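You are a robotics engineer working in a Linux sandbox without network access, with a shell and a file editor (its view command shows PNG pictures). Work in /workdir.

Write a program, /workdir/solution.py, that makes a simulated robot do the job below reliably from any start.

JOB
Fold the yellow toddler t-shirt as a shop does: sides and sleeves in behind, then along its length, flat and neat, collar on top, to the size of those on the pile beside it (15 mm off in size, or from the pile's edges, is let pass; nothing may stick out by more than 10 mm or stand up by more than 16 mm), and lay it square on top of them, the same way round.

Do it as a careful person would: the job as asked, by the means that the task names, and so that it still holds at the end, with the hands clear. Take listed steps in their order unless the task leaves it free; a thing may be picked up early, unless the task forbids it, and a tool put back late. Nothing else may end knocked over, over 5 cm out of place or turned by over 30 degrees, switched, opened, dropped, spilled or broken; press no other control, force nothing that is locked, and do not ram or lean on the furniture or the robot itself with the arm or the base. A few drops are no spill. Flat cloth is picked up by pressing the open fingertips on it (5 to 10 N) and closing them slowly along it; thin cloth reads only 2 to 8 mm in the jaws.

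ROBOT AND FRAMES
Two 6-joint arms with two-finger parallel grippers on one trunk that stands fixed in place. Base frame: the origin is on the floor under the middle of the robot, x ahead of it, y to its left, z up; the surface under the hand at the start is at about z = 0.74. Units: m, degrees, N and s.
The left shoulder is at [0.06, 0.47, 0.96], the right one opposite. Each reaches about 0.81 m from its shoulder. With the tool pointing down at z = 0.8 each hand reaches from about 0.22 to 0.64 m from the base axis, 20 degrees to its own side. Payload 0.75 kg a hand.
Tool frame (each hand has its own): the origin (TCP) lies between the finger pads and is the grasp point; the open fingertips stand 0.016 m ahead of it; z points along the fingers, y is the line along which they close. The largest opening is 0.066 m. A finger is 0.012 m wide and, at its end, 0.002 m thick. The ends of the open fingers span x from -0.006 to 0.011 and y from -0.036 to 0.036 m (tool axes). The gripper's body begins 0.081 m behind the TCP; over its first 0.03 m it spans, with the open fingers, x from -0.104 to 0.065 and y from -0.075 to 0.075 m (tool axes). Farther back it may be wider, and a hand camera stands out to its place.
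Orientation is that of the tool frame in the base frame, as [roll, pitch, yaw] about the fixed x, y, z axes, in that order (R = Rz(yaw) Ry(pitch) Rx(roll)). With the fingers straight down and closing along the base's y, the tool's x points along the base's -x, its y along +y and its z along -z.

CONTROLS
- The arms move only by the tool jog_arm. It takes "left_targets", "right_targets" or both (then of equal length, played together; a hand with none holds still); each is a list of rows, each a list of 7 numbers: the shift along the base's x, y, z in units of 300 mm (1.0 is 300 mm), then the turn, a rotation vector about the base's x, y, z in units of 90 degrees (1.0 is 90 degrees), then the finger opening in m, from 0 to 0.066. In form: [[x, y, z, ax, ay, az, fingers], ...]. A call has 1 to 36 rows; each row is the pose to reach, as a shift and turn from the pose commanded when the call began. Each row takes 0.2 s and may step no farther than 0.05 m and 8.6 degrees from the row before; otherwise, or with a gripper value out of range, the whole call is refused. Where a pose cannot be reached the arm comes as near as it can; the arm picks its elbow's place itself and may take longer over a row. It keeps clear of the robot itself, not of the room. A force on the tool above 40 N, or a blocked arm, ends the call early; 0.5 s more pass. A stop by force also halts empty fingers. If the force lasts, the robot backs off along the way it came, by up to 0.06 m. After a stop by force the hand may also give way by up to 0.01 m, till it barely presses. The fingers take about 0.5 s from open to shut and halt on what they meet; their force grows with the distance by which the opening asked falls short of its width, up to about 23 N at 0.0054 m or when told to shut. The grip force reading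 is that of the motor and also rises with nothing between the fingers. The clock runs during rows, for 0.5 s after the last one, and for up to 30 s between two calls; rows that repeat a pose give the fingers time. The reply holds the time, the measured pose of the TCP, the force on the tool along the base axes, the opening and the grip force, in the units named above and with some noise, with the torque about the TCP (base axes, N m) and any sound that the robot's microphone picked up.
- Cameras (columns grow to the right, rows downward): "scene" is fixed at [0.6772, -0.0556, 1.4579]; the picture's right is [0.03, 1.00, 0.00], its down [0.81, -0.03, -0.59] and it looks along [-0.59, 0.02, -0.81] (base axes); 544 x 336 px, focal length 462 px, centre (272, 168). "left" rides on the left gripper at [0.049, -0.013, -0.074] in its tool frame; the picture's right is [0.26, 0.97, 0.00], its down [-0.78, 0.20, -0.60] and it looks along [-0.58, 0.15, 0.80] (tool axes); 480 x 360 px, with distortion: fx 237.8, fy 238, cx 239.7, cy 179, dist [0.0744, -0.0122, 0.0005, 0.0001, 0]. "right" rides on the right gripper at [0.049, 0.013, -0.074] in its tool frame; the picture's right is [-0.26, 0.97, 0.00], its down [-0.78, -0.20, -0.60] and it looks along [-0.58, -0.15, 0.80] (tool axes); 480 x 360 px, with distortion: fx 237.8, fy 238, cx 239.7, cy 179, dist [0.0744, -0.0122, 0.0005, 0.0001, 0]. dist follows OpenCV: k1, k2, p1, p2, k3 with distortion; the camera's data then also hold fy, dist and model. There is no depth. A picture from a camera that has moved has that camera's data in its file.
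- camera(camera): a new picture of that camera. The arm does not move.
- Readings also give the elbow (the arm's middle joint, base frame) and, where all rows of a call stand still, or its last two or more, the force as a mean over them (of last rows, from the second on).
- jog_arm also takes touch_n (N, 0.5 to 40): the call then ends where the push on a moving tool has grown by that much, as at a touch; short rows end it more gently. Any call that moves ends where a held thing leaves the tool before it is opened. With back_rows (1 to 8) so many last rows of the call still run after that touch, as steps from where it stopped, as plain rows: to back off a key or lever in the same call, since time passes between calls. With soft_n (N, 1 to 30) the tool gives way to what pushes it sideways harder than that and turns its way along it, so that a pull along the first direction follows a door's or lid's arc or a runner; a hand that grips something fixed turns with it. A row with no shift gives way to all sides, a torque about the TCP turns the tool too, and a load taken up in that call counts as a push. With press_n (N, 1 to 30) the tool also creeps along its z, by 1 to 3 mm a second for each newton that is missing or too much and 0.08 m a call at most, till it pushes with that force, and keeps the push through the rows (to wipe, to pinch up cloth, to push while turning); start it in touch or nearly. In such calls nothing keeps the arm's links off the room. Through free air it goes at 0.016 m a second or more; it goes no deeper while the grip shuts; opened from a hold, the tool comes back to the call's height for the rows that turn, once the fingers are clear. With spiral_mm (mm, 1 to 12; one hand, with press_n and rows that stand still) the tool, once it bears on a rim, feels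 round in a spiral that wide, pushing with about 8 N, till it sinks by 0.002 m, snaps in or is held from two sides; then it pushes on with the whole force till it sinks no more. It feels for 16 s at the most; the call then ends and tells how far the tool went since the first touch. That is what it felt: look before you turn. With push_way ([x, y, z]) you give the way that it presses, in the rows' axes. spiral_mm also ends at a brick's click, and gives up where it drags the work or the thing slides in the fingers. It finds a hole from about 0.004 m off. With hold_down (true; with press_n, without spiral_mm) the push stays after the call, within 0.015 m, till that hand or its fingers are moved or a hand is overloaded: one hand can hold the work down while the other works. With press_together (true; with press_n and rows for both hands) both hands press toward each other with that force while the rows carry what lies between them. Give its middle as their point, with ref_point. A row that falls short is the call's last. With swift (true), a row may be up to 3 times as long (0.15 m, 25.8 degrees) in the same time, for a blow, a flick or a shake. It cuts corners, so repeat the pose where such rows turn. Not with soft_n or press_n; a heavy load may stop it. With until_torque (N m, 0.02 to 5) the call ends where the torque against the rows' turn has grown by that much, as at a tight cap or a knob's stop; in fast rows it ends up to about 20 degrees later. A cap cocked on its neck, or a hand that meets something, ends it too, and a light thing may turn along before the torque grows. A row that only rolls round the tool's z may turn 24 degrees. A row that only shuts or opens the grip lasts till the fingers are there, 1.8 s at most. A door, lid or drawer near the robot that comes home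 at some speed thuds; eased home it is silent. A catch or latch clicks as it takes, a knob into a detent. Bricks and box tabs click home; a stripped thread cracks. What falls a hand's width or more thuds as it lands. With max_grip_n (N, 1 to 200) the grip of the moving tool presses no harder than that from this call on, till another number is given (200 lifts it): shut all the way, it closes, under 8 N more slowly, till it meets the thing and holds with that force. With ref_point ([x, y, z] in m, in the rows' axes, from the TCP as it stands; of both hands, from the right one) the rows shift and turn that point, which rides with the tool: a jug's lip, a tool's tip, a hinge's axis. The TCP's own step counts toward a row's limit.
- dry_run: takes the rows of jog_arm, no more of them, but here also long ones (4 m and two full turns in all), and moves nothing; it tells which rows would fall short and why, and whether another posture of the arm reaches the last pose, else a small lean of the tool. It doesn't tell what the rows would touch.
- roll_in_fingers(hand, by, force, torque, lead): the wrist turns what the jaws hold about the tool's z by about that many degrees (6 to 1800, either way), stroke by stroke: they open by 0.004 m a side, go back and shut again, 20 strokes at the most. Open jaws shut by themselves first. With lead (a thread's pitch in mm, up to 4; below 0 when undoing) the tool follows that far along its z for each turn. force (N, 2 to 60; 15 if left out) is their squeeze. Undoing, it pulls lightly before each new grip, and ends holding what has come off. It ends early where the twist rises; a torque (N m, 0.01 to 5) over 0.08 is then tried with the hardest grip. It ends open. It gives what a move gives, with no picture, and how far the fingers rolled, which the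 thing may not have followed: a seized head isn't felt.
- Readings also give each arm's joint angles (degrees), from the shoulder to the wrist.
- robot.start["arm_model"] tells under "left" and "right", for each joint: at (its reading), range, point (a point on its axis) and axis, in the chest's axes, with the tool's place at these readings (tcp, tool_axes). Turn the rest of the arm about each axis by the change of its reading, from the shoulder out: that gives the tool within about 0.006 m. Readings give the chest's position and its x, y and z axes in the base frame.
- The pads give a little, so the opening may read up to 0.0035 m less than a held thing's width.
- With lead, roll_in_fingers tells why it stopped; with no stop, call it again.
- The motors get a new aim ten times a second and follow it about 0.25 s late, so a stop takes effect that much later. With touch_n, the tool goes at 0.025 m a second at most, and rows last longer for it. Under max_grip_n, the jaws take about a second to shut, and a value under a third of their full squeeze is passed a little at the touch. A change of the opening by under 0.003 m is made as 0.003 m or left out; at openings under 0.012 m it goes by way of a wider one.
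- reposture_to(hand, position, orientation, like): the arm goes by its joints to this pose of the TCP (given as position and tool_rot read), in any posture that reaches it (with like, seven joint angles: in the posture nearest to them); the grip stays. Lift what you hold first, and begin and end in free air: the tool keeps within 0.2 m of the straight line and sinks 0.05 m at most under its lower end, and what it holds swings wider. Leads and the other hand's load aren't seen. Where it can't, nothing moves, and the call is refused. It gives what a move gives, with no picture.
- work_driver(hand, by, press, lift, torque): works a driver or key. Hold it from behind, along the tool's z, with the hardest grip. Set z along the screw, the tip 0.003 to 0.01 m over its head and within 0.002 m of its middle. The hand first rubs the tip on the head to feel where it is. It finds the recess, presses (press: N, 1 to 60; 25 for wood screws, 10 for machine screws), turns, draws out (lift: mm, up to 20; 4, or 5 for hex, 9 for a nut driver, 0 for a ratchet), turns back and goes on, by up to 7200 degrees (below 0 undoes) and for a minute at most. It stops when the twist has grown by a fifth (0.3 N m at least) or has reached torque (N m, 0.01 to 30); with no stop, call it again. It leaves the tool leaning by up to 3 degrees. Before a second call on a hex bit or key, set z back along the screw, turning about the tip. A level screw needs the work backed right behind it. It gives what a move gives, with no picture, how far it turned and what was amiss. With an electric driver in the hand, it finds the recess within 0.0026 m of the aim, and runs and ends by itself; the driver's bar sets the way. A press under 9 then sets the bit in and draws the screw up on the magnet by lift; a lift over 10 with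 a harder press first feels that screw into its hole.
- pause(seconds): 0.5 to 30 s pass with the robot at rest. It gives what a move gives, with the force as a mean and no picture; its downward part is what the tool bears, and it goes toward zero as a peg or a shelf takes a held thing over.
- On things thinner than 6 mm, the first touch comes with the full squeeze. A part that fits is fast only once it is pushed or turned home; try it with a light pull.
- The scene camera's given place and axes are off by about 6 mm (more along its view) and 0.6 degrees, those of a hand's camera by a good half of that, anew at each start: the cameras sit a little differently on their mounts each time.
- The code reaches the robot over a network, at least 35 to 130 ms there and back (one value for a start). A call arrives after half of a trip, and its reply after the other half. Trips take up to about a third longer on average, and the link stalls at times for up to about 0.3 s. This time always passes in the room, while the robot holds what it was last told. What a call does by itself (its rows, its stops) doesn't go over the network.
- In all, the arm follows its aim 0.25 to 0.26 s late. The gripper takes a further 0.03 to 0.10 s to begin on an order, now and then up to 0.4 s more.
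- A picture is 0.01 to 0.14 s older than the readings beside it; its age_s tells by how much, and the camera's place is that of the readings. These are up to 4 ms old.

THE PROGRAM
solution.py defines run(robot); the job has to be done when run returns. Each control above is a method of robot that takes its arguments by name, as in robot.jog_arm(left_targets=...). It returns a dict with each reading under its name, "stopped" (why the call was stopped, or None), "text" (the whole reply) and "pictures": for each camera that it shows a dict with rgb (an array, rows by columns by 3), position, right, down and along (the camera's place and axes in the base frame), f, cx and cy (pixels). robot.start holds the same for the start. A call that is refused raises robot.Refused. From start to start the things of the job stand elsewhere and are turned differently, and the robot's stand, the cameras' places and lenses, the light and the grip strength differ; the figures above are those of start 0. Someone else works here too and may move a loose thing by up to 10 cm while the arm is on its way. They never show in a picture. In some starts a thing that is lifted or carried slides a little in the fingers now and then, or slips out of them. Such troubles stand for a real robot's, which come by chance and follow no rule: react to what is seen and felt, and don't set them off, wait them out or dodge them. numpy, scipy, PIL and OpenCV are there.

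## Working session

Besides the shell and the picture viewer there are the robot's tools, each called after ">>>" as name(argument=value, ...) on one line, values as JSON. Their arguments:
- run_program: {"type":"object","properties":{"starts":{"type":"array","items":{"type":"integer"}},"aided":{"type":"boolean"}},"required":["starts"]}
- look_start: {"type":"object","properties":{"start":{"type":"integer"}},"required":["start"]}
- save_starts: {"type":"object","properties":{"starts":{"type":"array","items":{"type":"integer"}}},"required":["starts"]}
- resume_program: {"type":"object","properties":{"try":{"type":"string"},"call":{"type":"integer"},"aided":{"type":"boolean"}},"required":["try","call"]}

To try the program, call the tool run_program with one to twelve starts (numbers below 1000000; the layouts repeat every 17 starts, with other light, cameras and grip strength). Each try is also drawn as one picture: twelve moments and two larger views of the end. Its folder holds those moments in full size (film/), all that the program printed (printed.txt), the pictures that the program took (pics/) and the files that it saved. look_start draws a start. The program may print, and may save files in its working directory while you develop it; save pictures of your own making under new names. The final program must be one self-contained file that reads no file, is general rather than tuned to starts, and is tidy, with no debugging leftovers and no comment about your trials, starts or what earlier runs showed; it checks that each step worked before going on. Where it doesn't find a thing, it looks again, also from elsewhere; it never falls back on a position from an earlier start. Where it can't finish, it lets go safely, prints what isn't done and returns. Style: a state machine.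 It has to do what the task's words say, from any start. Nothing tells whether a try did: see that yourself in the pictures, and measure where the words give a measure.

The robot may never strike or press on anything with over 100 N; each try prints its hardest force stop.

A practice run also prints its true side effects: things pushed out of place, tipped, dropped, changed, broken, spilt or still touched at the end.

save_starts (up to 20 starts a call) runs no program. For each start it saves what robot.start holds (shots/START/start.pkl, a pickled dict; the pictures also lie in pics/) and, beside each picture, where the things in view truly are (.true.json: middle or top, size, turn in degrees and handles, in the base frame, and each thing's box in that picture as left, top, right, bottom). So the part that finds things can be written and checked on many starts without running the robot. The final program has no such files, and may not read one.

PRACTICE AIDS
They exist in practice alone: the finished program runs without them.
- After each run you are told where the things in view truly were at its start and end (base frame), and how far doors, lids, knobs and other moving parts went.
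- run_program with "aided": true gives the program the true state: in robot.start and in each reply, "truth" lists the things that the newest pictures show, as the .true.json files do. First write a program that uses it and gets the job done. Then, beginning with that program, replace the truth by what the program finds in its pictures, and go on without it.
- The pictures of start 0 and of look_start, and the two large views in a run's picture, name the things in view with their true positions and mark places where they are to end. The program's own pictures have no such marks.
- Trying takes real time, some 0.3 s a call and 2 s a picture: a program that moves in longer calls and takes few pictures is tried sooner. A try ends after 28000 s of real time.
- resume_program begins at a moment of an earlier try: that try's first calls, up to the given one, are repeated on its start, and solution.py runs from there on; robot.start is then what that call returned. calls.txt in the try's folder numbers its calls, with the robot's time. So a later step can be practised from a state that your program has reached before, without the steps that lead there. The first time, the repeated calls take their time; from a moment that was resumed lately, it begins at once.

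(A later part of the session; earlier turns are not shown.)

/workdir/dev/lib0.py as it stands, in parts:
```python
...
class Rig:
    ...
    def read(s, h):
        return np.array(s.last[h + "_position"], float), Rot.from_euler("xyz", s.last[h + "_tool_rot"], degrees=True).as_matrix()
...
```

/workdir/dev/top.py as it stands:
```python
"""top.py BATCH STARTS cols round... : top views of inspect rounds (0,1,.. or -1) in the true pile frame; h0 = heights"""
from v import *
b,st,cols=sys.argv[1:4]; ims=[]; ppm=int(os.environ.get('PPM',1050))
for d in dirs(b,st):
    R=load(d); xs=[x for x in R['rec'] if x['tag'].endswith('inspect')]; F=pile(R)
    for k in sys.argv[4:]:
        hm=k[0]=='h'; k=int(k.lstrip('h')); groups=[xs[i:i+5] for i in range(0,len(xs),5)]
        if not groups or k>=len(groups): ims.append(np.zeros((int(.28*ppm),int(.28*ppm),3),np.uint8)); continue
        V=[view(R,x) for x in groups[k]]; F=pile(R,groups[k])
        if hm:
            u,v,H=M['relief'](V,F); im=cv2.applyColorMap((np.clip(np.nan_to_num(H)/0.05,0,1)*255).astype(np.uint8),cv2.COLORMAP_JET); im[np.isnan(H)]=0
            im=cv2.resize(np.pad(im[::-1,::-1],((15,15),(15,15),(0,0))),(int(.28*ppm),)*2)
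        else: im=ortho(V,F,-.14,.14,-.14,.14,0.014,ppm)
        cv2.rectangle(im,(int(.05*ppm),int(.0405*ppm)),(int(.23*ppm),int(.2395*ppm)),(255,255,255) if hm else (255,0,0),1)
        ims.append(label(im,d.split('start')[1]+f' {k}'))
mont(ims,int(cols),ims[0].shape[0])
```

```bash
cd /workdir/dev; cat > res.py <<'E'
import re,glob,sys,numpy as np
for d in sorted(glob.glob(f'/workdir/runs/{sys.argv[1]}_start*'),key=lambda d:int(d.split('start')[1])):
    if len(sys.argv)>2 and d.split('start')[1] not in sys.argv[2].split(','): continue
    L=open(d+'/log.txt').read().split('\n'); print('==',d.split('start')[1],L[0].replace("'",'')[:120])
    for i,l in enumerate(L):
        if 'RESULT' in l:
            t=L[i+1] if 'TRUE' in L[i+1] else ''; o=''
            if t:
                g=lambda k:eval(re.search(k+r' (\[\[.*?\]\]|\[.*?\])',t)[1])
                b=sorted(g('box'),key=lambda p:(p[0]>0,p[1])); h=g('own')
                o=f" | top {re.search('top (.*?) ',t)[1]} c {g(' c')[:2]} n {g('neck')[:2]} h {h[0][:2]}{h[1][:2]} b {[p[:2] for p in b]} m {g('mine')}"
            s=re.sub(r"the shirt('s| is)? ?",'',l[11:]); s=re.sub(r' 0\.0\d\d ',' ',s)
            print(('  '+s+o).replace(', ',',').replace("'",''))
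        if 'DRAG' in l: print('     '+re.sub(r'\s+',' ',l))
E
python3 res.py 019 | grep -v held
```

```text
== 1836 {SHEAR: 0.009, RESERVE: 0.028, FIRM: 15, LANDING: (0.003, 0.009), SQUARE: 0.004}
  seen neck [93,11] sides [[87,91],[87,89]] fold [94,92] shift [7,1] turn 0.5 bump 23 [not flat] | top 50 c [-7,4] n [90,10] h [80,47][78,-32] b [[-83,-81],[-90,76],[82,-85],[84,90]] m [-1,-2]
  patted | top 33 c [-28,4] n [69,8] h [62,44][58,-32] b [[-114,-79],[-108,80],[63,-88],[60,88]] m [-6,-2]
      DRAG want [-1, -13] 0.0 got [-2, -7, -1] [-2, -13, 0] F [2. 0.3 6.1] [2.8 4.4 6.1] [0.9 4.4 6.9]
  seen neck [75,7] sides [[89,88],[85,90]] fold [106,107] shift [-9,0] turn -0.8 bump 8 [] | top 34 c [-29,2] n [68,3] h [62,43][58,-33] b [[-115,-80],[-109,79],[63,-89],[62,85]] m [-6,-2]
      DRAG want [13, -2] 0.8 got [13, -1, 0] [13, -1, 0] F [ 1.9 1.1 15.2] [-10.6 1.2 14.9] [-10.6 1.2 14.9]
  seen neck [85,7] sides [[87,90],[86,90]] fold [102,87] shift [2,0] turn 2.9 bump 8 [] | top 35 c [-20,2] n [77,5] h [70,46][68,-32] b [[-103,-83],[-104,76],[74,-89],[69,88]] m [-6,-2]
== 1859 {SHEAR: 0.013, RESERVE: 0.028, FIRM: 15, LANDING: (0.003, 0.009), SQUARE: 0.004}
  seen neck [91,16] sides [[90,91],[76,76]] fold [89,90] shift [7,7] turn 0.0 bump 20 [not flat] | top 41 c [-7,9] n [88,10] h [92,50][79,-7] b [[-85,-74],[-88,87],[83,-74],[88,93]] m [1,5]
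  patted | top 30 c [-10,8] n [84,8] h [92,50][78,-9] b [[-94,-76],[-90,86],[83,-75],[88,93]] m [1,5]
      DRAG want [-4, -12] 0.0 got [-4, -5, 1] [-4, -10, 1] F [-2.3 -2.3 10.5] [4.4 3.6 4.2] [3.4 5. 5.4]
  seen neck [85,2] sides [[85,89],[80,83]] fold [93,91] shift [3,3] turn 0.6 bump 13 [] | top 30 c [-10,2] n [82,1] h [91,47][78,-14] b [[-95,-78],[-91,82],[83,-79],[87,89]] m [1,5]
  seen neck [85,0] sides [[85,89],[81,84]] fold [93,91] shift [3,2] turn 0.5 bump 11 [] | top 30 c [-11,2] n [82,-1] h [92,46][78,-16] b [[-96,-79],[-91,82],[83,-80],[87,89]] m [1,5]
== 1878 {SHEAR: 0.009, RESERVE: 0.038, FIRM: 15, LANDING: (0.003, 0.009), SQUARE: 0.004}
  seen neck [91,11] sides [[81,92],[83,81]] fold [99,83] shift [7,2] turn 5.3 bump 13 [not square on the pile] | top 36 c [-9,-2] n [89,3] h [86,34][77,-17] b [[-90,-86],[-95,72],[79,-81],[78,88]] m [-1,-4]
  patted | top 30 c [-11,-3] n [86,3] h [86,33][76,-17] b [[-92,-89],[-99,70],[78,-80],[72,87]] m [-1,-4]
      DRAG want [-6, -11] 0.0 got [-6, -8, 1] [-6, -8, 1] F [ 1.5 -1.2 9.5] [3.7 3.5 2.2] [3.7 3.5 2.2]
  seen neck [85,4] sides [[80,84],[84,85]] fold [99,85] shift [3,-1] turn 3.6 bump 8 [] | top 31 c [-11,-6] n [82,-6] h [86,33][74,-21] b [[-92,-89],[-99,70],[79,-84],[79,78]] m [-1,-4]
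      DRAG want [-3, 6] -5.4 got [-2, 4, 0] [-2, 4, 0] F [ 0.5 -1.6 18.2] [ 2.4 -5.1 21.5] [ 2.4 -5.1 21.5]
  seen neck [84,2] sides [[80,84],[84,85]] fold [99,88] shift [2,-1] turn 2.8 bump 8 [] | top 30 c [-11,-6] n [82,-7] h [86,33][74,-21] b [[-93,-88],[-99,70],[75,-85],[79,78]] m [-1,-4]
== 1898 {SHEAR: 0.013, RESERVE: 0.038, FIRM: 15, LANDING: (0.003, 0.009), SQUARE: 0.004}
  seen neck [123,9] sides [[93,135],[80,84]] fold [64,99] shift [27,16] turn -1.5 bump 16 ["size is off",not square on the pile] | top 35 c [16,80] n [96,189] h [80,133][78,-12] b [[-18,-58],[-90,102],[141,130],[89,195]] m [-1,17]
  patted | top 32 c [16,82] n [94,190] h [80,133][76,-13] b [[-23,-53],[-92,104],[142,131],[87,197]] m [-1,17]
      DRAG want [-6, -11] 0.0 got [-4, -7, 0] [-6, -11, 0] F [ 0.6 -1.4 8.6] [4.6 2.7 5.2] [4.6 3.4 6.5]
  seen neck [120,-58] sides [[94,138],[83,86]] fold [65,99] shift [25,16] turn -1.1 bump 10 ["size is off",not square on the pile] | top 32 c [16,80] n [96,187] h [80,132][76,-16] b [[-16,-61],[-91,102],[140,127],[89,194]] m [-1,17]
      DRAG want [-34, -2] 0.5 got [-37, 0, 0] [-35, -1, 0] F [ 1.3 -0.4 18.1] [ 8.5 1.3 10.6] [-4.5 3.1 17. ]
  seen neck [50,-60] sides [[94,135],[99,99]] fold [66,64] shift [-1,8] turn 6.1 bump 8 ["size is off",not square on the pile] | top 31 c [-3,68] n [84,154] h [72,104][47,-35] b [[-51,-69],[-103,100],[41,-77],[80,171]] m [-1,18]
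      DRAG want [-3, -10] -6.3 got [-2, -2, 0] [-4, -10, 0] F [ 0.3 -0.1 19.6] [ 3.7 6. 13.8] [ 3.5 7.1 13.6]
  seen neck [98,-30] sides [[96,130],[100,100]] fold [65,66] shift [23,6] turn 4.7 bump 8 ["size is off",not square on the pile] | top 30 c [-2,64] n [86,144] h [72,99][47,-37] b [[-53,-71],[-102,103],[40,-78],[79,170]] m [-1,18]
      DRAG want [-26, 7] -4.7 got [-32, 5, 0] [-31, 5, 0] F [ 1.3 -0.3 18. ] [ 7.9 -0.8 10.7] [-1.3 -0.6 14.1]
  seen neck [84,-33] sides [[97,128],[101,102]] fold [81,83] shift [7,6] turn 3.9 bump 11 ["size is off",not square on the pile] | top 31 c [-17,62] n [74,134] h [61,98][35,-38] b [[-67,-73],[-108,109],[29,-79],[70,161]] m [0,18]
      DRAG want [-13, -1] -3.9 got [-20, 0, 0] [-13, 0, -1] F [ 2. -0.3 12.8] [6.9 0.3 6.4] [-9. 0.7 13.6]
  seen neck [80,-34] sides [[99,129],[102,103]] fold [89,91] shift [2,6] turn 3.7 bump 10 ["size is off",not square on the pile] | top 31 c [-24,61] n [67,130] h [53,98][30,-39] b [[-81,-69],[-114,106],[23,-80],[61,162]] m [0,18]
== 1918 {SHEAR: 0.009, RESERVE: 0.028, FIRM: 10, LANDING: (0.003, 0.009), SQUARE: 0.004}
  seen neck [97,15] sides [[92,99],[74,80]] fold [86,91] shift [11,9] turn -0.8 bump 19 [not square on the pile,not flat] | top 42 c [-4,9] n [94,11] h [87,39][80,-15] b [[-83,-73],[-94,85],[78,-76],[86,98]] m [1,-1]
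  patted | top 29 c [-8,12] n [90,14] h [85,41][78,-14] b [[-90,-71],[-97,88],[77,-73],[80,100]] m [1,-1]
      DRAG want [0, -13] 0.0 got [-1, -4, 0] [0, -14, 1] F [-0.1 -0.5 12.1] [4.6 4.7 6.4] [-4.1 1.6 4.3]
  seen neck [91,6] sides [[87,94],[79,85]] fold [90,95] shift [6,4] turn -1.0 bump 10 [] | top 29 c [-8,4] n [88,5] h [85,36][78,-20] b [[-90,-77],[-96,81],[74,-84],[79,90]] m [1,0]
      DRAG want [-9, -7] 1.0 got [-12, -4, 1] [-11, -5, 0] F [-0.2 -0.4 15.4] [7. 2.4 8.1] [-2.4 1.6 11. ]
  seen neck [81,-4] sides [[87,87],[81,87]] fold [93,99] shift [-1,1] turn -1.9 bump 11 [] | top 31 c [-11,2] n [78,-4] h [83,34][75,-21] b [[-95,-76],[-97,82],[77,-79],[82,82]] m [1,0]
== 1928 {SHEAR: 0.013, RESERVE: 0.028, FIRM: 10, LANDING: (0.003, 0.009), SQUARE: 0.004}
  seen neck [98,7] sides [[87,94],[82,85]] fold [87,87] shift [12,3] turn 0.7 bump 20 [not square on the pile,not flat] | top 43 c [-4,4] n [95,6] h [77,36][88,-19] b [[-79,-77],[-89,85],[85,-80],[88,91]] m [-1,-1]
  patted | top 31 c [-10,8] n [88,11] h [72,40][84,-12] b [[-95,-77],[-96,88],[81,-74],[76,97]] m [-2,-1]
      DRAG want [4, -12] 0.0 got [1, -4, 0] [4, -11, 0] F [-0.5 -1. 13.4] [-1.7 7.6 15. ] [-1.6 7.9 14.4]
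  seen neck [92,5] sides [[83,91],[83,87]] fold [96,84] shift [7,1] turn 3.2 bump 7 [not square on the pile] | top 32 c [-10,2] n [89,3] h [73,35][85,-17] b [[-95,-82],[-96,83],[82,-80],[70,96]] m [-2,-1]
      DRAG want [-11, -4] -3.3 got [-11, -4, 0] [-11, -4, 0] F [-0.9 0. 20.1] [5.3 1.9 8.5] [5.3 1.9 8.5]
  seen neck [84,-2] sides [[83,88],[85,91]] fold [97,90] shift [2,-1] turn 1.2 bump 10 [] | top 33 c [-13,1] n [81,-3] h [72,36][84,-17] b [[-96,-82],[-97,83],[81,-77],[70,91]] m [-2,-1]
== 1942 {SHEAR: 0.009, RESERVE: 0.038, FIRM: 10, LANDING: (0.003, 0.009), SQUARE: 0.004}
  seen neck [89,11] sides [[102,110],[77,81]] fold [93,96] shift [4,13] turn 0.2 bump 17 [not square on the pile,not flat] | top 38 c [-11,15] n [85,11] h [76,69][72,-20] b [[-93,-73],[-95,99],[79,-74],[75,109]] m [5,2]
  patted | top 29 c [-16,14] n [81,11] h [74,68][70,-20] b [[-100,-74],[-103,97],[73,-74],[69,107]] m [5,1]
      DRAG want [3, -13] 0.0 got [1, -5, 0] [2, -13, 0] F [ 0.3 -0.1 10.4] [-0.3 6.2 8.8] [-0.3 5.4 10.3]
  seen neck [84,1] sides [[95,100],[86,87]] fold [104,98] shift [-2,5] turn 1.6 bump 10 [] | top 28 c [-16,6] n [81,1] h [75,59][69,-27] b [[-102,-80],[-103,89],[73,-80],[75,92]] m [5,2]
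      DRAG want [5, -8] -1.6 got [4, -2, 0] [6, -6, 0] F [-0.3 -0.4 13.9] [-7.5 2.9 15.5] [-5.2 5.3 12.3]
  seen neck [85,-3] sides [[94,97],[87,88]] fold [104,99] shift [-2,4] turn 1.4 bump 11 [] | top 28 c [-15,5] n [81,-1] h [75,59][70,-27] b [[-102,-80],[-102,88],[74,-83],[75,92]] m [5,2]
      DRAG want [5, -7] -1.4 got [3, -1, 0] [6, -4, 0] F [ 0.4 -0.3 15.8] [-8.5 1.9 16.3] [-8. 4.1 12.9]
  seen neck [87,-5] sides [[94,95],[88,89]] fold [104,96] shift [0,3] turn 1.5 bump 11 [] | top 30 c [-15,4] n [83,-2] h [75,58][71,-28] b [[-101,-81],[-100,86],[75,-85],[76,91]] m [5,2]
== 1960 {SHEAR: 0.013, RESERVE: 0.038, FIRM: 10, LANDING: (0.003, 0.009), SQUARE: 0.004}
  seen neck [101,16] sides [[103,108],[78,83]] fold [68,86] shift [18,13] turn -3.8 bump 26 [not square on the pile,not flat] | top 47 c [0,17] n [94,15] h [83,51][84,-34] b [[-77,-69],[-80,104],[78,-75],[97,102]] m [1,2]
  patted | top 32 c [0,19] n [96,18] h [86,53][84,-30] b [[-83,-68],[-82,105],[79,-73],[89,112]] m [1,2]
      DRAG want [-1, -13] 0.0 got [0, -3, 0] [-1, -15, 0] F [-0.9 0.2 13.4] [ 2.7 7.2 11. ] [ 3.1 7. 11.1]
  seen neck [103,5] sides [[99,98],[80,89]] fold [74,91] shift [17,7] turn -5.0 bump 14 [not square on the pile] | top 31 c [0,10] n [97,5] h [87,41][85,-40] b [[-86,-72],[-80,101],[78,-85],[94,99]] m [1,2]
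      DRAG want [-21, -7] 5.0 got [-23, -6, 1] [-23, -6, 1] F [-1.1 0.2 18.5] [7.4 1.6 8.9] [7.4 1.6 8.9]
  seen neck [85,0] sides [[95,90],[89,96]] fold [88,105] shift [1,0] turn -5.2 bump 19 [not flat] | top 35 c [-13,4] n [80,-2] h [76,35][70,-43] b [[-98,-79],[-91,97],[65,-89],[80,90]] m [1,2]
      DRAG want [-1, -2] 11.1 got [-4, 0, 0] [-3, -1, 0] F [ 0.2 -0.3 17.6] [-2.4 1.3 17.1] [-9.6 -0.2 21.6]
  seen neck [124,-2] sides [[95,89],[89,96]] fold [89,104] shift [20,0] turn -5.0 bump 19 ["size is off",not square on the pile,not flat] | top 35 c [-12,4] n [76,2] h [77,36][71,-42] b [[-98,-80],[-92,96],[67,-88],[78,89]] m [1,2]
      DRAG want [-24, 2] 5.0 got [-26, 1, 0] [-25, 2, 1] F [ 0.6 0.3 16.1] [ 7.3 -0.8 6.5] [ 0.3 -3.5 7.2]
  seen neck [61,10] sides [[94,89],[93,93]] fold [109,116] shift [-19,-1] turn -2.1 bump 20 [not square on the pile,not flat] | top 36 c [-31,3] n [61,5] h [57,38][57,-38] b [[-110,-87],[-112,91],[52,-82],[64,81]] m [1,2]
      DRAG want [23, -2] 2.1 got [22, 0, 0] [22, 0, 0] F [-1.1 -0.4 19.6] [-12.9 0.6 22.3] [-12.9 0.6 22.3]
  seen neck [81,12] sides [[93,98],[92,92]] fold [102,98] shift [-3,1] turn 1.6 bump 19 [not flat] | top 34 c [-14,4] n [77,10] h [73,48][73,-36] b [[-89,-88],[-104,87],[73,-82],[75,91]] m [1,2]
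  seen neck [82,12] sides [[92,97],[93,93]] fold [102,97] shift [-2,1] turn 1.8 bump 14 [] | top 30 c [-13,3] n [79,9] h [73,47][76,-37] b [[-89,-89],[-103,86],[73,-83],[76,91]] m [1,2]
  seen neck [83,11] sides [[92,96],[94,93]] fold [102,97] shift [-2,0] turn 1.8 bump 13 [] | top 29 c [-13,3] n [80,8] h [73,47][77,-38] b [[-89,-90],[-102,85],[71,-83],[66,99]] m [1,2]
  seen neck [83,11] sides [[90,96],[95,94]] fold [102,97] shift [-2,-1] turn 2.0 bump 11 [] | top 29 c [-13,2] n [80,7] h [75,46][77,-40] b [[-89,-91],[-102,84],[71,-84],[66,98]] m [1,2]
== 1982 {SHEAR: 0.009, RESERVE: 0.028, FIRM: 15, LANDING: (0.015, 0.009), SQUARE: 0.004}
  seen neck [106,11] sides [[84,91],[83,86]] fold [81,80] shift [19,2] turn 0.9 bump 16 [not square on the pile] | top 39 c [6,4] n [103,7] h [100,45][94,-28] b [[-73,-80],[-82,79],[90,-77],[96,91]] m [2,-2]
  patted | top 33 c [3,1] n [97,5] h [99,46][92,-28] b [[-85,-82],[-84,78],[90,-79],[97,86]] m [2,-2]
      DRAG want [-5, -12] 0.0 got [-5, -7, 0] [-5, -12, 1] F [-0.3 -0.7 9.1] [4.6 2.5 3.1] [2. 2.8 2.9]
  seen neck [99,0] sides [[80,84],[86,92]] fold [84,76] shift [16,-3] turn 1.4 bump 8 [not square on the pile] | top 32 c [3,-4] n [96,-2] h [99,41][92,-32] b [[-85,-84],[-84,74],[91,-84],[98,81]] m [2,-2]
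      DRAG want [-17, 12] -1.4 got [-19, 5, 0] [-19, 7, 0] F [-0.1 -0.3 21.1] [ 7.5 -2.6 11.2] [-0.6 -6.6 14.6]
  seen neck [81,-3] sides [[82,84],[89,95]] fold [93,89] shift [1,-5] turn 0.4 bump 10 [] | top 34 c [-8,-4] n [80,-5] h [94,43][89,-30] b [[-91,-84],[-92,75],[91,-74],[91,83]] m [2,-2]
      DRAG want [1, 9] -0.4 got [1, 2, 0] [3, 6, 0] F [-0.4 0.3 20.4] [-6. -6.8 19.5] [-5.6 -9.1 18.9]
  seen neck [82,-1] sides [[82,84],[88,94]] fold [93,91] shift [2,-4] turn -0.2 bump 11 [] | top 33 c [-7,-3] n [80,-4] h [93,44][89,-29] b [[-92,-82],[-92,76],[92,-74],[92,85]] m [2,-2]
== 2002 {SHEAR: 0.013, RESERVE: 0.028, FIRM: 15, LANDING: (-0.009, 0.009), SQUARE: 0.004}
  seen neck [80,16] sides [[87,97],[93,88]] fold [111,103] shift [-7,1] turn 3.7 bump 38 [not square on the pile,not flat] | top 64 c [-22,1] n [77,11] h [63,48][61,-25] b [[-82,-83],[-106,72],[64,-87],[65,97]] m [1,3]
  patted | top 30 c [-27,1] n [72,11] h [61,50][57,-24] b [[-108,-88],[-116,70],[60,-86],[58,97]] m [1,3]
      DRAG want [3, -13] 0.0 got [1, -3, -1] [3, -16, -1] F [-0.4 0.7 12.2] [-2.4 5.6 11.6] [-4.6 5.3 11.2]
  seen neck [74,3] sides [[79,89],[94,92]] fold [112,97] shift [-9,-4] turn 4.8 bump 10 [not square on the pile] | top 28 c [-28,-7] n [72,0] h [61,40][57,-34] b [[-109,-94],[-116,64],[61,-92],[59,85]] m [1,3]
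      DRAG want [10, 10] -4.8 got [10, 5, 0] [12, 8, 0] F [-0.4 0.1 26.7] [-11.1 -6.2 21.3] [-8.2 -8.7 21.4]
  seen neck [82,-1] sides [[84,87],[91,93]] fold [103,111] shift [-6,-3] turn -1.5 bump 7 [not square on the pile] | top 31 c [-20,-4] n [78,-5] h [70,36][60,-37] b [[-109,-85],[-103,73],[60,-95],[74,81]] m [0,3]
      DRAG want [8, 6] 1.5 got [9, 3, 0] [9, 4, 0] F [-0.8 0.7 22.5] [-11.7 -4.4 22.8] [-9.8 -7.6 22. ]
  seen neck [122,-3] sides [[85,88],[91,92]] fold [101,109] shift [15,-3] turn -1.6 bump 8 ["size is off",not square on the pile] | top 32 c [-18,-3] n [79,-4] h [71,36][62,-37] b [[-106,-83],[-101,74],[61,-95],[75,81]] m [0,3]
      DRAG want [-19, -2] 1.6 got [-20, -2, 0] [-20, -2, 0] F [ 1.7 0.5 19. ] [10. 1.1 13.2] [10. 1.1 13.2]
  seen neck [72,6] sides [[86,89],[90,92]] fold [108,111] shift [-12,-2] turn -0.3 bump 8 [not square on the pile] | top 31 c [-29,-2] n [70,0] h [62,39][52,-34] b [[-115,-85],[-112,74],[53,-94],[63,84]] m [0,3]
      DRAG want [15, 6] 0.3 got [15, 4, 0] [16, 5, 0] F [ 0.4 0.8 21.9] [-13.4 -2.3 22. ] [-11.1 -6.7 23. ]
  seen neck [85,4] sides [[86,90],[89,93]] fold [102,109] shift [-4,-2] turn -1.6 bump 8 [not square on the pile] | top 32 c [-19,-2] n [81,-1] h [73,39][63,-36] b [[-106,-82],[-103,75],[61,-97],[75,84]] m [0,3]
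== 2022 {SHEAR: 0.009, RESERVE: 0.038, FIRM: 15, LANDING: (0.003, -0.003), SQUARE: 0.004}
  seen neck [94,26] sides [[109,115],[69,68]] fold [82,95] shift [9,22] turn -1.7 bump 14 [not square on the pile] | top 39 c [-10,29] n [88,26] h [79,74][70,7] b [[-91,-53],[-94,103],[76,-60],[83,111]] m [-2,8]
  patted | top 27 c [-15,32] n [84,29] h [78,79][66,11] b [[-94,-57],[-100,103],[72,-55],[78,113]] m [-2,8]
      DRAG want [-2, -13] 0.0 got [-2, -6, 0] [-3, -12, 0] F [-0.9 -0.4 12.3] [3.1 4.7 7.4] [2.2 5.4 7.3]
  seen neck [88,22] sides [[109,114],[67,69]] fold [86,99] shift [4,22] turn -2.4 bump 7 [not square on the pile] | top 27 c [-14,29] n [83,22] h [78,77][66,8] b [[-96,-59],[-99,103],[71,-63],[73,113]] m [-2,8]
      DRAG want [-9, -25] 2.4 got [-9, -16, 1] [-10, -23, 1] F [-1.4 -0.8 22.5] [ 5.3 8. 14.5] [ 3.9 6.7 12.9]
  seen neck [83,2] sides [[93,99],[86,89]] fold [103,105] shift [-4,4] turn 0.1 bump 8 [] | top 34 c [-20,10] n [79,3] h [72,57][61,-12] b [[-101,-77],[-106,86],[67,-82],[70,100]] m [-2,8]
== 2026 {SHEAR: 0.013, RESERVE: 0.038, FIRM: 15, LANDING: (0.003, 0.021), SQUARE: 0.004}
  seen neck [99,-3] sides [[76,80],[90,96]] fold [91,76] shift [14,-8] turn 2.8 bump 22 [not square on the pile,not flat] | top 45 c [-6,-7] n [95,-6] h [82,27][71,-27] b [[-93,-77],[-87,77],[84,-90],[87,80]] m [-1,-4]
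  patted | top 32 c [-8,-8] n [92,-6] h [82,29][71,-26] b [[-98,-79],[-93,78],[85,-89],[83,81]] m [-1,-4]
      DRAG want [4, -12] 0.0 got [3, -11, -1] [6, -14, -1] F [1.8 0.2 4.3] [-4.8 2. 4.3] [-4.4 1.1 5.3]
  seen neck [96,-4] sides [[75,76],[91,97]] fold [95,78] shift [11,-9] turn 2.8 bump 10 [not square on the pile] | top 32 c [-8,-10] n [92,-10] h [82,27][73,-29] b [[-98,-80],[-92,75],[84,-90],[83,73]] m [-1,-4]
      DRAG want [-18, 7] -2.8 got [-20, 3, 1] [-21, 6, 1] F [ 0. 0.3 17.9] [ 9.1 -2.1 10. ] [-1.1 -5.7 12.9]
  seen neck [79,1] sides [[84,83],[83,91]] fold [105,98] shift [-5,-2] turn 0.2 bump 7 [] | top 34 c [-21,-1] n [78,-6] h [71,34][56,-22] b [[-110,-72],[-105,84],[61,-89],[66,83]] m [-1,-4]
      DRAG want [7, 6] -0.2 got [8, 3, 0] [9, 4, 0] F [-0.3 2.1 22.3] [-12.8 -3.3 20.2] [-7.5 -5.9 20. ]
  seen neck [85,0] sides [[84,84],[83,92]] fold [102,93] shift [0,-2] turn 0.4 bump 7 [] | top 34 c [-17,-1] n [81,-5] h [75,36][61,-22] b [[-109,-70],[-101,86],[65,-91],[76,79]] m [-2,-4]
```

```bash
cd /workdir/dev; PPM=1400 python3 top.py 019 all 4 -1
```

```text
(no output)
```

View /tmp/a.png

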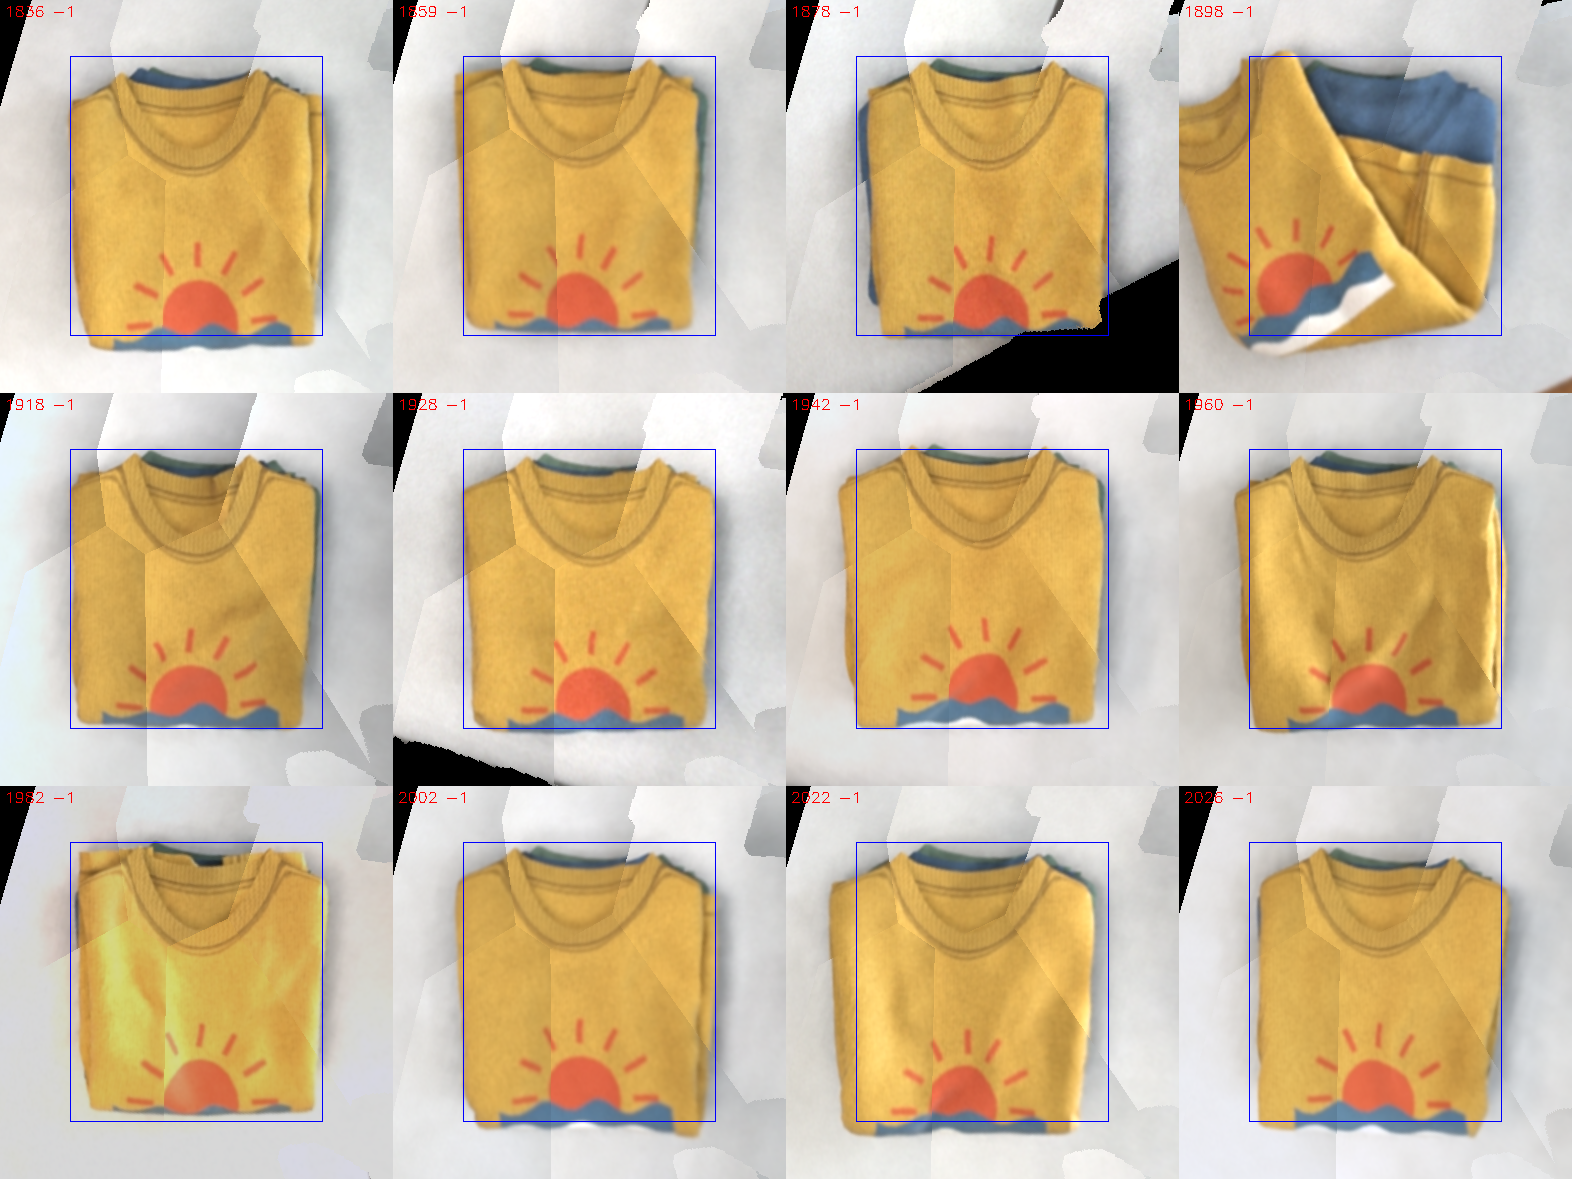

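```bash
cd /workdir/dev/final; wc -l *.py; cat a_motion.py
```

```text
  292 a_motion.py
  384 b_vision.py
  678 c_job.py
   53 d_dev.py
    3 e_variants.py
 1410 total
"""Fold a flat t-shirt as a shop does and lay it on the pile beside it.

The shirt lies face down. It is drawn to where both arms reach it, its sides and sleeves are folded in and
its hem is laid over the collar. The pack is then slid next to the pile, turned over onto it, which brings
the collar on top, and patted flat. Units are metres and, unless a name says otherwise, degrees.
"""
import copy
import math
from collections import Counter, namedtuple

import cv2
import numpy as np
import scipy.ndimage as ndi
from scipy.spatial.transform import Rotation

UP = np.array([0.0, 0.0, 1.0])
TABLE = 0.74
OPEN = 0.066
TIP = 0.016            # from the TCP to the fingertips
WRIST = 0.200 + TIP    # from the wrist to the fingertips
REACH = 0.591          # from the shoulder to the wrist

# Where the fingertips are, how the tool is turned, its opening, and its downward push and level pull in N.
Pose = namedtuple("Pose", "tip rot grip push pull", defaults=(OPEN, 0.0, 0 * UP))


# ---------------------------------------------------------------- geometry

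def unit(vector):
    return np.asarray(vector, float) / np.linalg.norm(vector)


def rotation(vector):
    return cv2.Rodrigues(np.asarray(vector, float))[0]


def rotation_vector(matrix):
    return Rotation.from_matrix(matrix).as_rotvec()


def about(axis, degrees):
    return rotation(np.multiply(axis, math.radians(degrees)))


def plane(radians):
    return rotation(UP * radians)[:2, :2]


def attitude(yaw, lean=0.0):
    """The tool pointing down with its camera looking along yaw, leant ahead by the given angle."""
    return about(UP, yaw) @ about([0, 1, 0], -lean) @ np.diag([-1.0, 1.0, -1.0])


def tilt(rot, toward, degrees):
    """Swing the fingers toward a level direction."""
    return about(np.cross(toward, UP), degrees) @ rot


def blend(a, b, share):
    mixed = Pose(*(x + (y - x) * share for x, y in zip(a, b)))
    return mixed._replace(rot=rotation(rotation_vector(b.rot @ a.rot.T) * share) @ a.rot)


class Frame:
    """Level axes: u runs along the yaw, v to its left (side 1) or right (side -1), z upward."""

    def __init__(self, origin, yaw, side=1, z=TABLE):
        self.o, self.yaw, self.side = np.array([origin[0], origin[1], z]), yaw, side
        self.axes = about(UP, yaw) * [1, side, 1]
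        self.U, self.V = self.axes[:, 0], self.axes[:, 1]
        self.pose = [origin[0], origin[1], math.radians(yaw)]

    @classmethod
    def fitted(cls, fit, side=1, z=TABLE):
        return cls(fit[:2], math.degrees(math.remainder(fit[2], math.tau)), side, z)

    def at(self, u, v, z=0.0):
        return self.o + self.axes @ [u, v, z]

    def local(self, points):
        return (points[..., :2] - self.o[:2]) @ self.axes[:2, :2]

    def place(self, polygon):
        return polygon @ plane(self.pose[2]).T + self.o[:2]

    def moved(self, u, v, turn=0.0):
        return Frame(self.at(u, v), self.yaw + self.side * turn, self.side, self.o[2])

    def facing(self, side):
        return Frame(self.o, self.yaw, side, self.o[2])


# ---------------------------------------------------------------- arms

class Arm:
    """Kinematics of one arm, with its calibration and what its soft joints lose on the way to a pose."""
    JOINTS = [0, 1, 3, 4, 5, 6]
    SAG = np.radians([0, 0.14, 0.14, 0.6, 0.6, 0])               # per N m of weight
    FRICTION = np.radians([0.24, 0.63, 0.46, 0.12, 0.06, 0.31])
    GIVE = 1 / np.array([200, 250, 200, 65, 65, 16])             # rad per N m

    def __init__(self, name, start):
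        self.name, self.side = name, 1 if name == "left" else -1
        model, chest = start["arm_model"][name], np.array(start["chest position"])
        self.q0 = np.radians(model["at"])[self.JOINTS]
        self.limits = np.radians(model["range"])[self.JOINTS]
        self.points = np.array(model["point"])[self.JOINTS] + chest
        self.axes = np.array([unit(axis) for axis in np.array(model["axis"])[self.JOINTS]])
        self.tcp0 = np.array(model["tcp"]) + chest
        self.rot0 = Rotation.from_matrix(np.array(model["tool_axes"]).T).as_matrix()
        self.shoulder = self.points[1]
        self.offsets, self.mount = np.zeros(6), np.zeros(6)
        self.take(start)
        self.resync(OPEN)
        place, axes = camera_pose(start["pictures"][name])
        self.camera = (self.read_rot.T @ (place - self.read_tcp), self.read_rot.T @ axes)

    def take(self, reply):
        self.q = np.radians(reply[self.name + "_joint angles"])[self.JOINTS]
        self.read_tcp = np.array(reply[self.name + "_position"], float)
        self.read_rot = Rotation.from_euler("xyz", reply[self.name + "_tool_rot"], degrees=True).as_matrix()
        self.opening, self.force = reply[self.name + "_opening"], np.array(reply[self.name + "_ft_force"])

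    def resync(self, grip):
        """Go on from where the arm stands."""
        self.stick, self.bias, self.q_goal = np.zeros(6), np.zeros(6), self.q.copy()
        self.sent = self.command(Pose(*self.where(), grip))

    def forward(self, q):
        """The TCP, the tool's rotation, the Jacobian and the torques of the arm's weight."""
        rot, shift, points, axes = np.eye(3), np.zeros(3), [], []
        for point, axis, angle in zip(self.points, self.axes, q - self.q0):
            points.append(rot @ point + shift)
            axes.append(rot @ axis)
            turn = rotation(axis * angle)
            rot, shift = rot @ turn, shift + rot @ (point - turn @ point)
        points, axes, tcp, rot = np.array(points), np.array(axes), rot @ self.tcp0 + shift, rot @ self.rot0
        torques = np.zeros(6)
        for middle, weight, n in (((points[1] + points[2]) / 2, 7.8, 2), ((points[2] + points[4]) / 2, 8.8, 4),
                                  (points[4] + 0.09 * rot[:, 2], 7.8, 6)):
            lever = middle - points[:n]
            torques[:n] += weight * (lever[:, 0] * axes[:n, 1] - lever[:, 1] * axes[:n, 0])
        return tcp, rot, np.vstack([np.cross(axes, tcp - points).T, axes.T]), torques

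    def inverse(self, tcp, rot, q):
        """Joint angles near q for a pose of the TCP, and by how much they miss it."""
        weights = np.array([1, 1, 1, 0.2, 0.2, 0.2])
        for _ in range(40):
            at, turned, jacobian, _ = self.forward(q)
            miss = weights * np.r_[tcp - at, cv2.Rodrigues(rot @ turned.T)[0].ravel()]
            if np.linalg.norm(miss) < 1e-4:
                break
            jacobian = jacobian * weights[:, None]
            step = jacobian.T @ np.linalg.solve(jacobian @ jacobian.T + 2e-5 * np.eye(6), miss)
            q = np.clip(q + step * 0.3 / max(0.3, np.abs(step).max()), *self.limits.T)
        return q, np.linalg.norm(miss)

    def where(self):
        """The calibrated place of the fingertips and rotation of the tool."""
        (tcp0, rot0), (tcp1, rot1) = self.forward(self.q)[:2], self.forward(self.q + self.offsets)[:2]
        rot = rot1 @ rot0.T @ self.read_rot
        return self.read_tcp + tcp1 - tcp0 + TIP * rot[:, 2], rot

    def error(self):
        tip, rot = self.where()
        return np.r_[self.goal.tip - tip, rotation_vector(self.goal.rot @ rot.T)]

    def learn(self, share):
        """Take a share of the present error out of the commands to come."""
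        error = self.error()
        self.bias += share * np.r_[error[:3] - np.cross(error[3:], TIP * self.goal.rot[:, 2]), error[3:]]

    def command(self, pose):
        """What to ask of the TCP so that the arm comes to rest at the pose."""
        last = self.q_goal + self.offsets
        q, self.miss = self.inverse(pose.tip - TIP * pose.rot[:, 2], pose.rot, last)
        if self.miss > 0.002: LOG(f"   IK miss {self.name} {self.miss:.4f} {np.degrees(q).round(0)}")  # DEV
        if self.miss > 0.002 and np.abs(q - last).max() > 0.6:
            q = last
        jacobian, torques = self.forward(q)[2:]
        q = q - self.offsets
        self.stick = np.clip(self.stick + 2 * (q - self.q_goal), -self.FRICTION, self.FRICTION)
        self.q_goal, self.goal = q, pose
        load = (pose.pull - pose.push * UP) @ jacobian[:3]
        tcp, rot = self.forward(q - self.SAG * torques + self.stick + self.GIVE * load)[:2]
        return tcp + self.bias[:3], rotation(self.bias[3:]) @ rot

    def rows(self, path, longest=1.0):
        """The rows of one call along a path, no step longer than that many times the robot's limit."""
        (tcp0, rot0), rows = self.sent, []
        for pose in path:
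            tcp, rot = self.command(pose)
            shift, turn = tcp - self.sent[0], rotation_vector(rot @ self.sent[1].T)
            share = 1 / max(1, np.linalg.norm(shift) / 0.049 / longest, np.linalg.norm(turn) / 0.148 / longest)
            tcp, rot = self.sent = self.sent[0] + share * shift, rotation(share * turn) @ self.sent[1]
            row = np.r_[(tcp - tcp0) / 0.3, rotation_vector(rot @ rot0.T) / (math.pi / 2), np.clip(pose.grip, 0, OPEN)]
            rows.append(row.tolist())
        return rows

    def within_reach(self, tip, rot, axis=None):
        """Lean the tool outward (about an axis, if given) till the wrist is in reach."""
        out = np.cross(tip - self.shoulder, UP)
        axis = unit(out) if axis is None else axis * np.sign(axis @ out)
        for lean in np.arange(0, 60, 0.5):
            leant = about(axis, lean) @ rot
            if np.linalg.norm(tip - WRIST * leant[:, 2] - self.shoulder) <= REACH:
                break
        return leant

    def shifted(self, shift, **changes):
        return self.goal._replace(tip=self.goal.tip + shift, **changes)


class Rig:
    """Both arms and the cameras."""

    def __init__(self, robot):
        self.robot = robot
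        self.arms = [Arm(name, robot.start) for name in ("left", "right")]
        self.scene = View(robot.start["pictures"]["scene"])

    def other(self, arm):
        return self.arms[arm is self.arms[0]]

    def play(self, paths, learn=0.0):
        """Run a path of poses for each given arm. False if the robot stopped or fell short."""
        count = max(len(path) for path in paths.values())
        size = math.ceil(count / math.ceil(count / 36))
        for k in range(0, count, size):
            reply = self.robot.jog_arm(**{arm.name + "_targets": arm.rows(path[k:k + size]) for arm, path in paths.items()})
            for arm in self.arms:
                arm.take(reply)
            dev_jog(self, paths, reply)  # DEV
            if reply["stopped"] or "out of reach" in reply["text"]:
                for arm in paths:
                    arm.resync(arm.goal.grip)
                return False
        for arm in paths:
            arm.learn(learn)
        return True

    def go(self, *stages, step=0.045, turn=8.0, rows=1, hold=0, learn=0.0):
        """Move the arms together in straight lines through stages, each a pose for every arm that moves."""
        paths = {arm: [arm.goal] for arm in stages[0]}
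        for stage in stages:
            starts, count = {arm: path[-1] for arm, path in paths.items()}, rows
            for arm, goal in stage.items():
                angle = np.degrees(np.linalg.norm(rotation_vector(goal.rot @ starts[arm].rot.T)))
                count = max(count, math.ceil(np.linalg.norm(goal.tip - starts[arm].tip) / step), math.ceil(angle / turn))
            for arm, goal in stage.items():
                paths[arm] += [blend(starts[arm], goal, (k + 1) / count) for k in range(count)]
        paths = {arm: [pose._replace(rot=arm.within_reach(pose.tip, pose.rot)) for pose in path[1:] + path[-1:] * hold]
                 for arm, path in paths.items()}
        return self.play(paths, learn)

    def hover(self, *stages):
        """Come to rest right at the last stage, ready for close work."""
        return self.go(*stages, hold=1, learn=1) or self.go(stages[-1], hold=1, learn=1)

    def steer(self, arm):
        """Make up for what friction has held the hand back in a level move."""
        bias = arm.bias.copy()
        for _ in range(2):
            error = arm.error() * [1, 1, 0, 0, 0, 1]
            if np.linalg.norm(error[:2]) < 0.0025 and abs(error[5]) < math.radians(1.2):
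                break
            arm.bias += error
            self.go({arm: arm.goal}, rows=2)
        arm.bias = bias

    def can_reach(self, arm, poses):
        ghost = copy.copy(arm)
        for pose in poses:
            ghost.command(pose)
            if ghost.miss > 0.002 or ghost.q_goal[4] < math.radians(12):
                return False
        reply = self.robot.dry_run(**{arm.name + "_targets": copy.copy(arm).rows(poses, longest=math.inf)})
        dev_dry(reply)  # DEV
        return "every row is in reach" in reply["text"]

    def see(self, arm=None):
        """A picture from an arm's camera, or from the scene camera."""
        name = arm.name if arm else "scene"
        reply = self.robot.camera(camera=name)
        dev_pic(arm, name, reply)  # DEV
        return View(reply["pictures"][name], arm, np.zeros(6) if arm else self.scene.nudge)

    def look(self, poses):
        self.go(poses)
        return [self.see(arm) for arm in poses]
```

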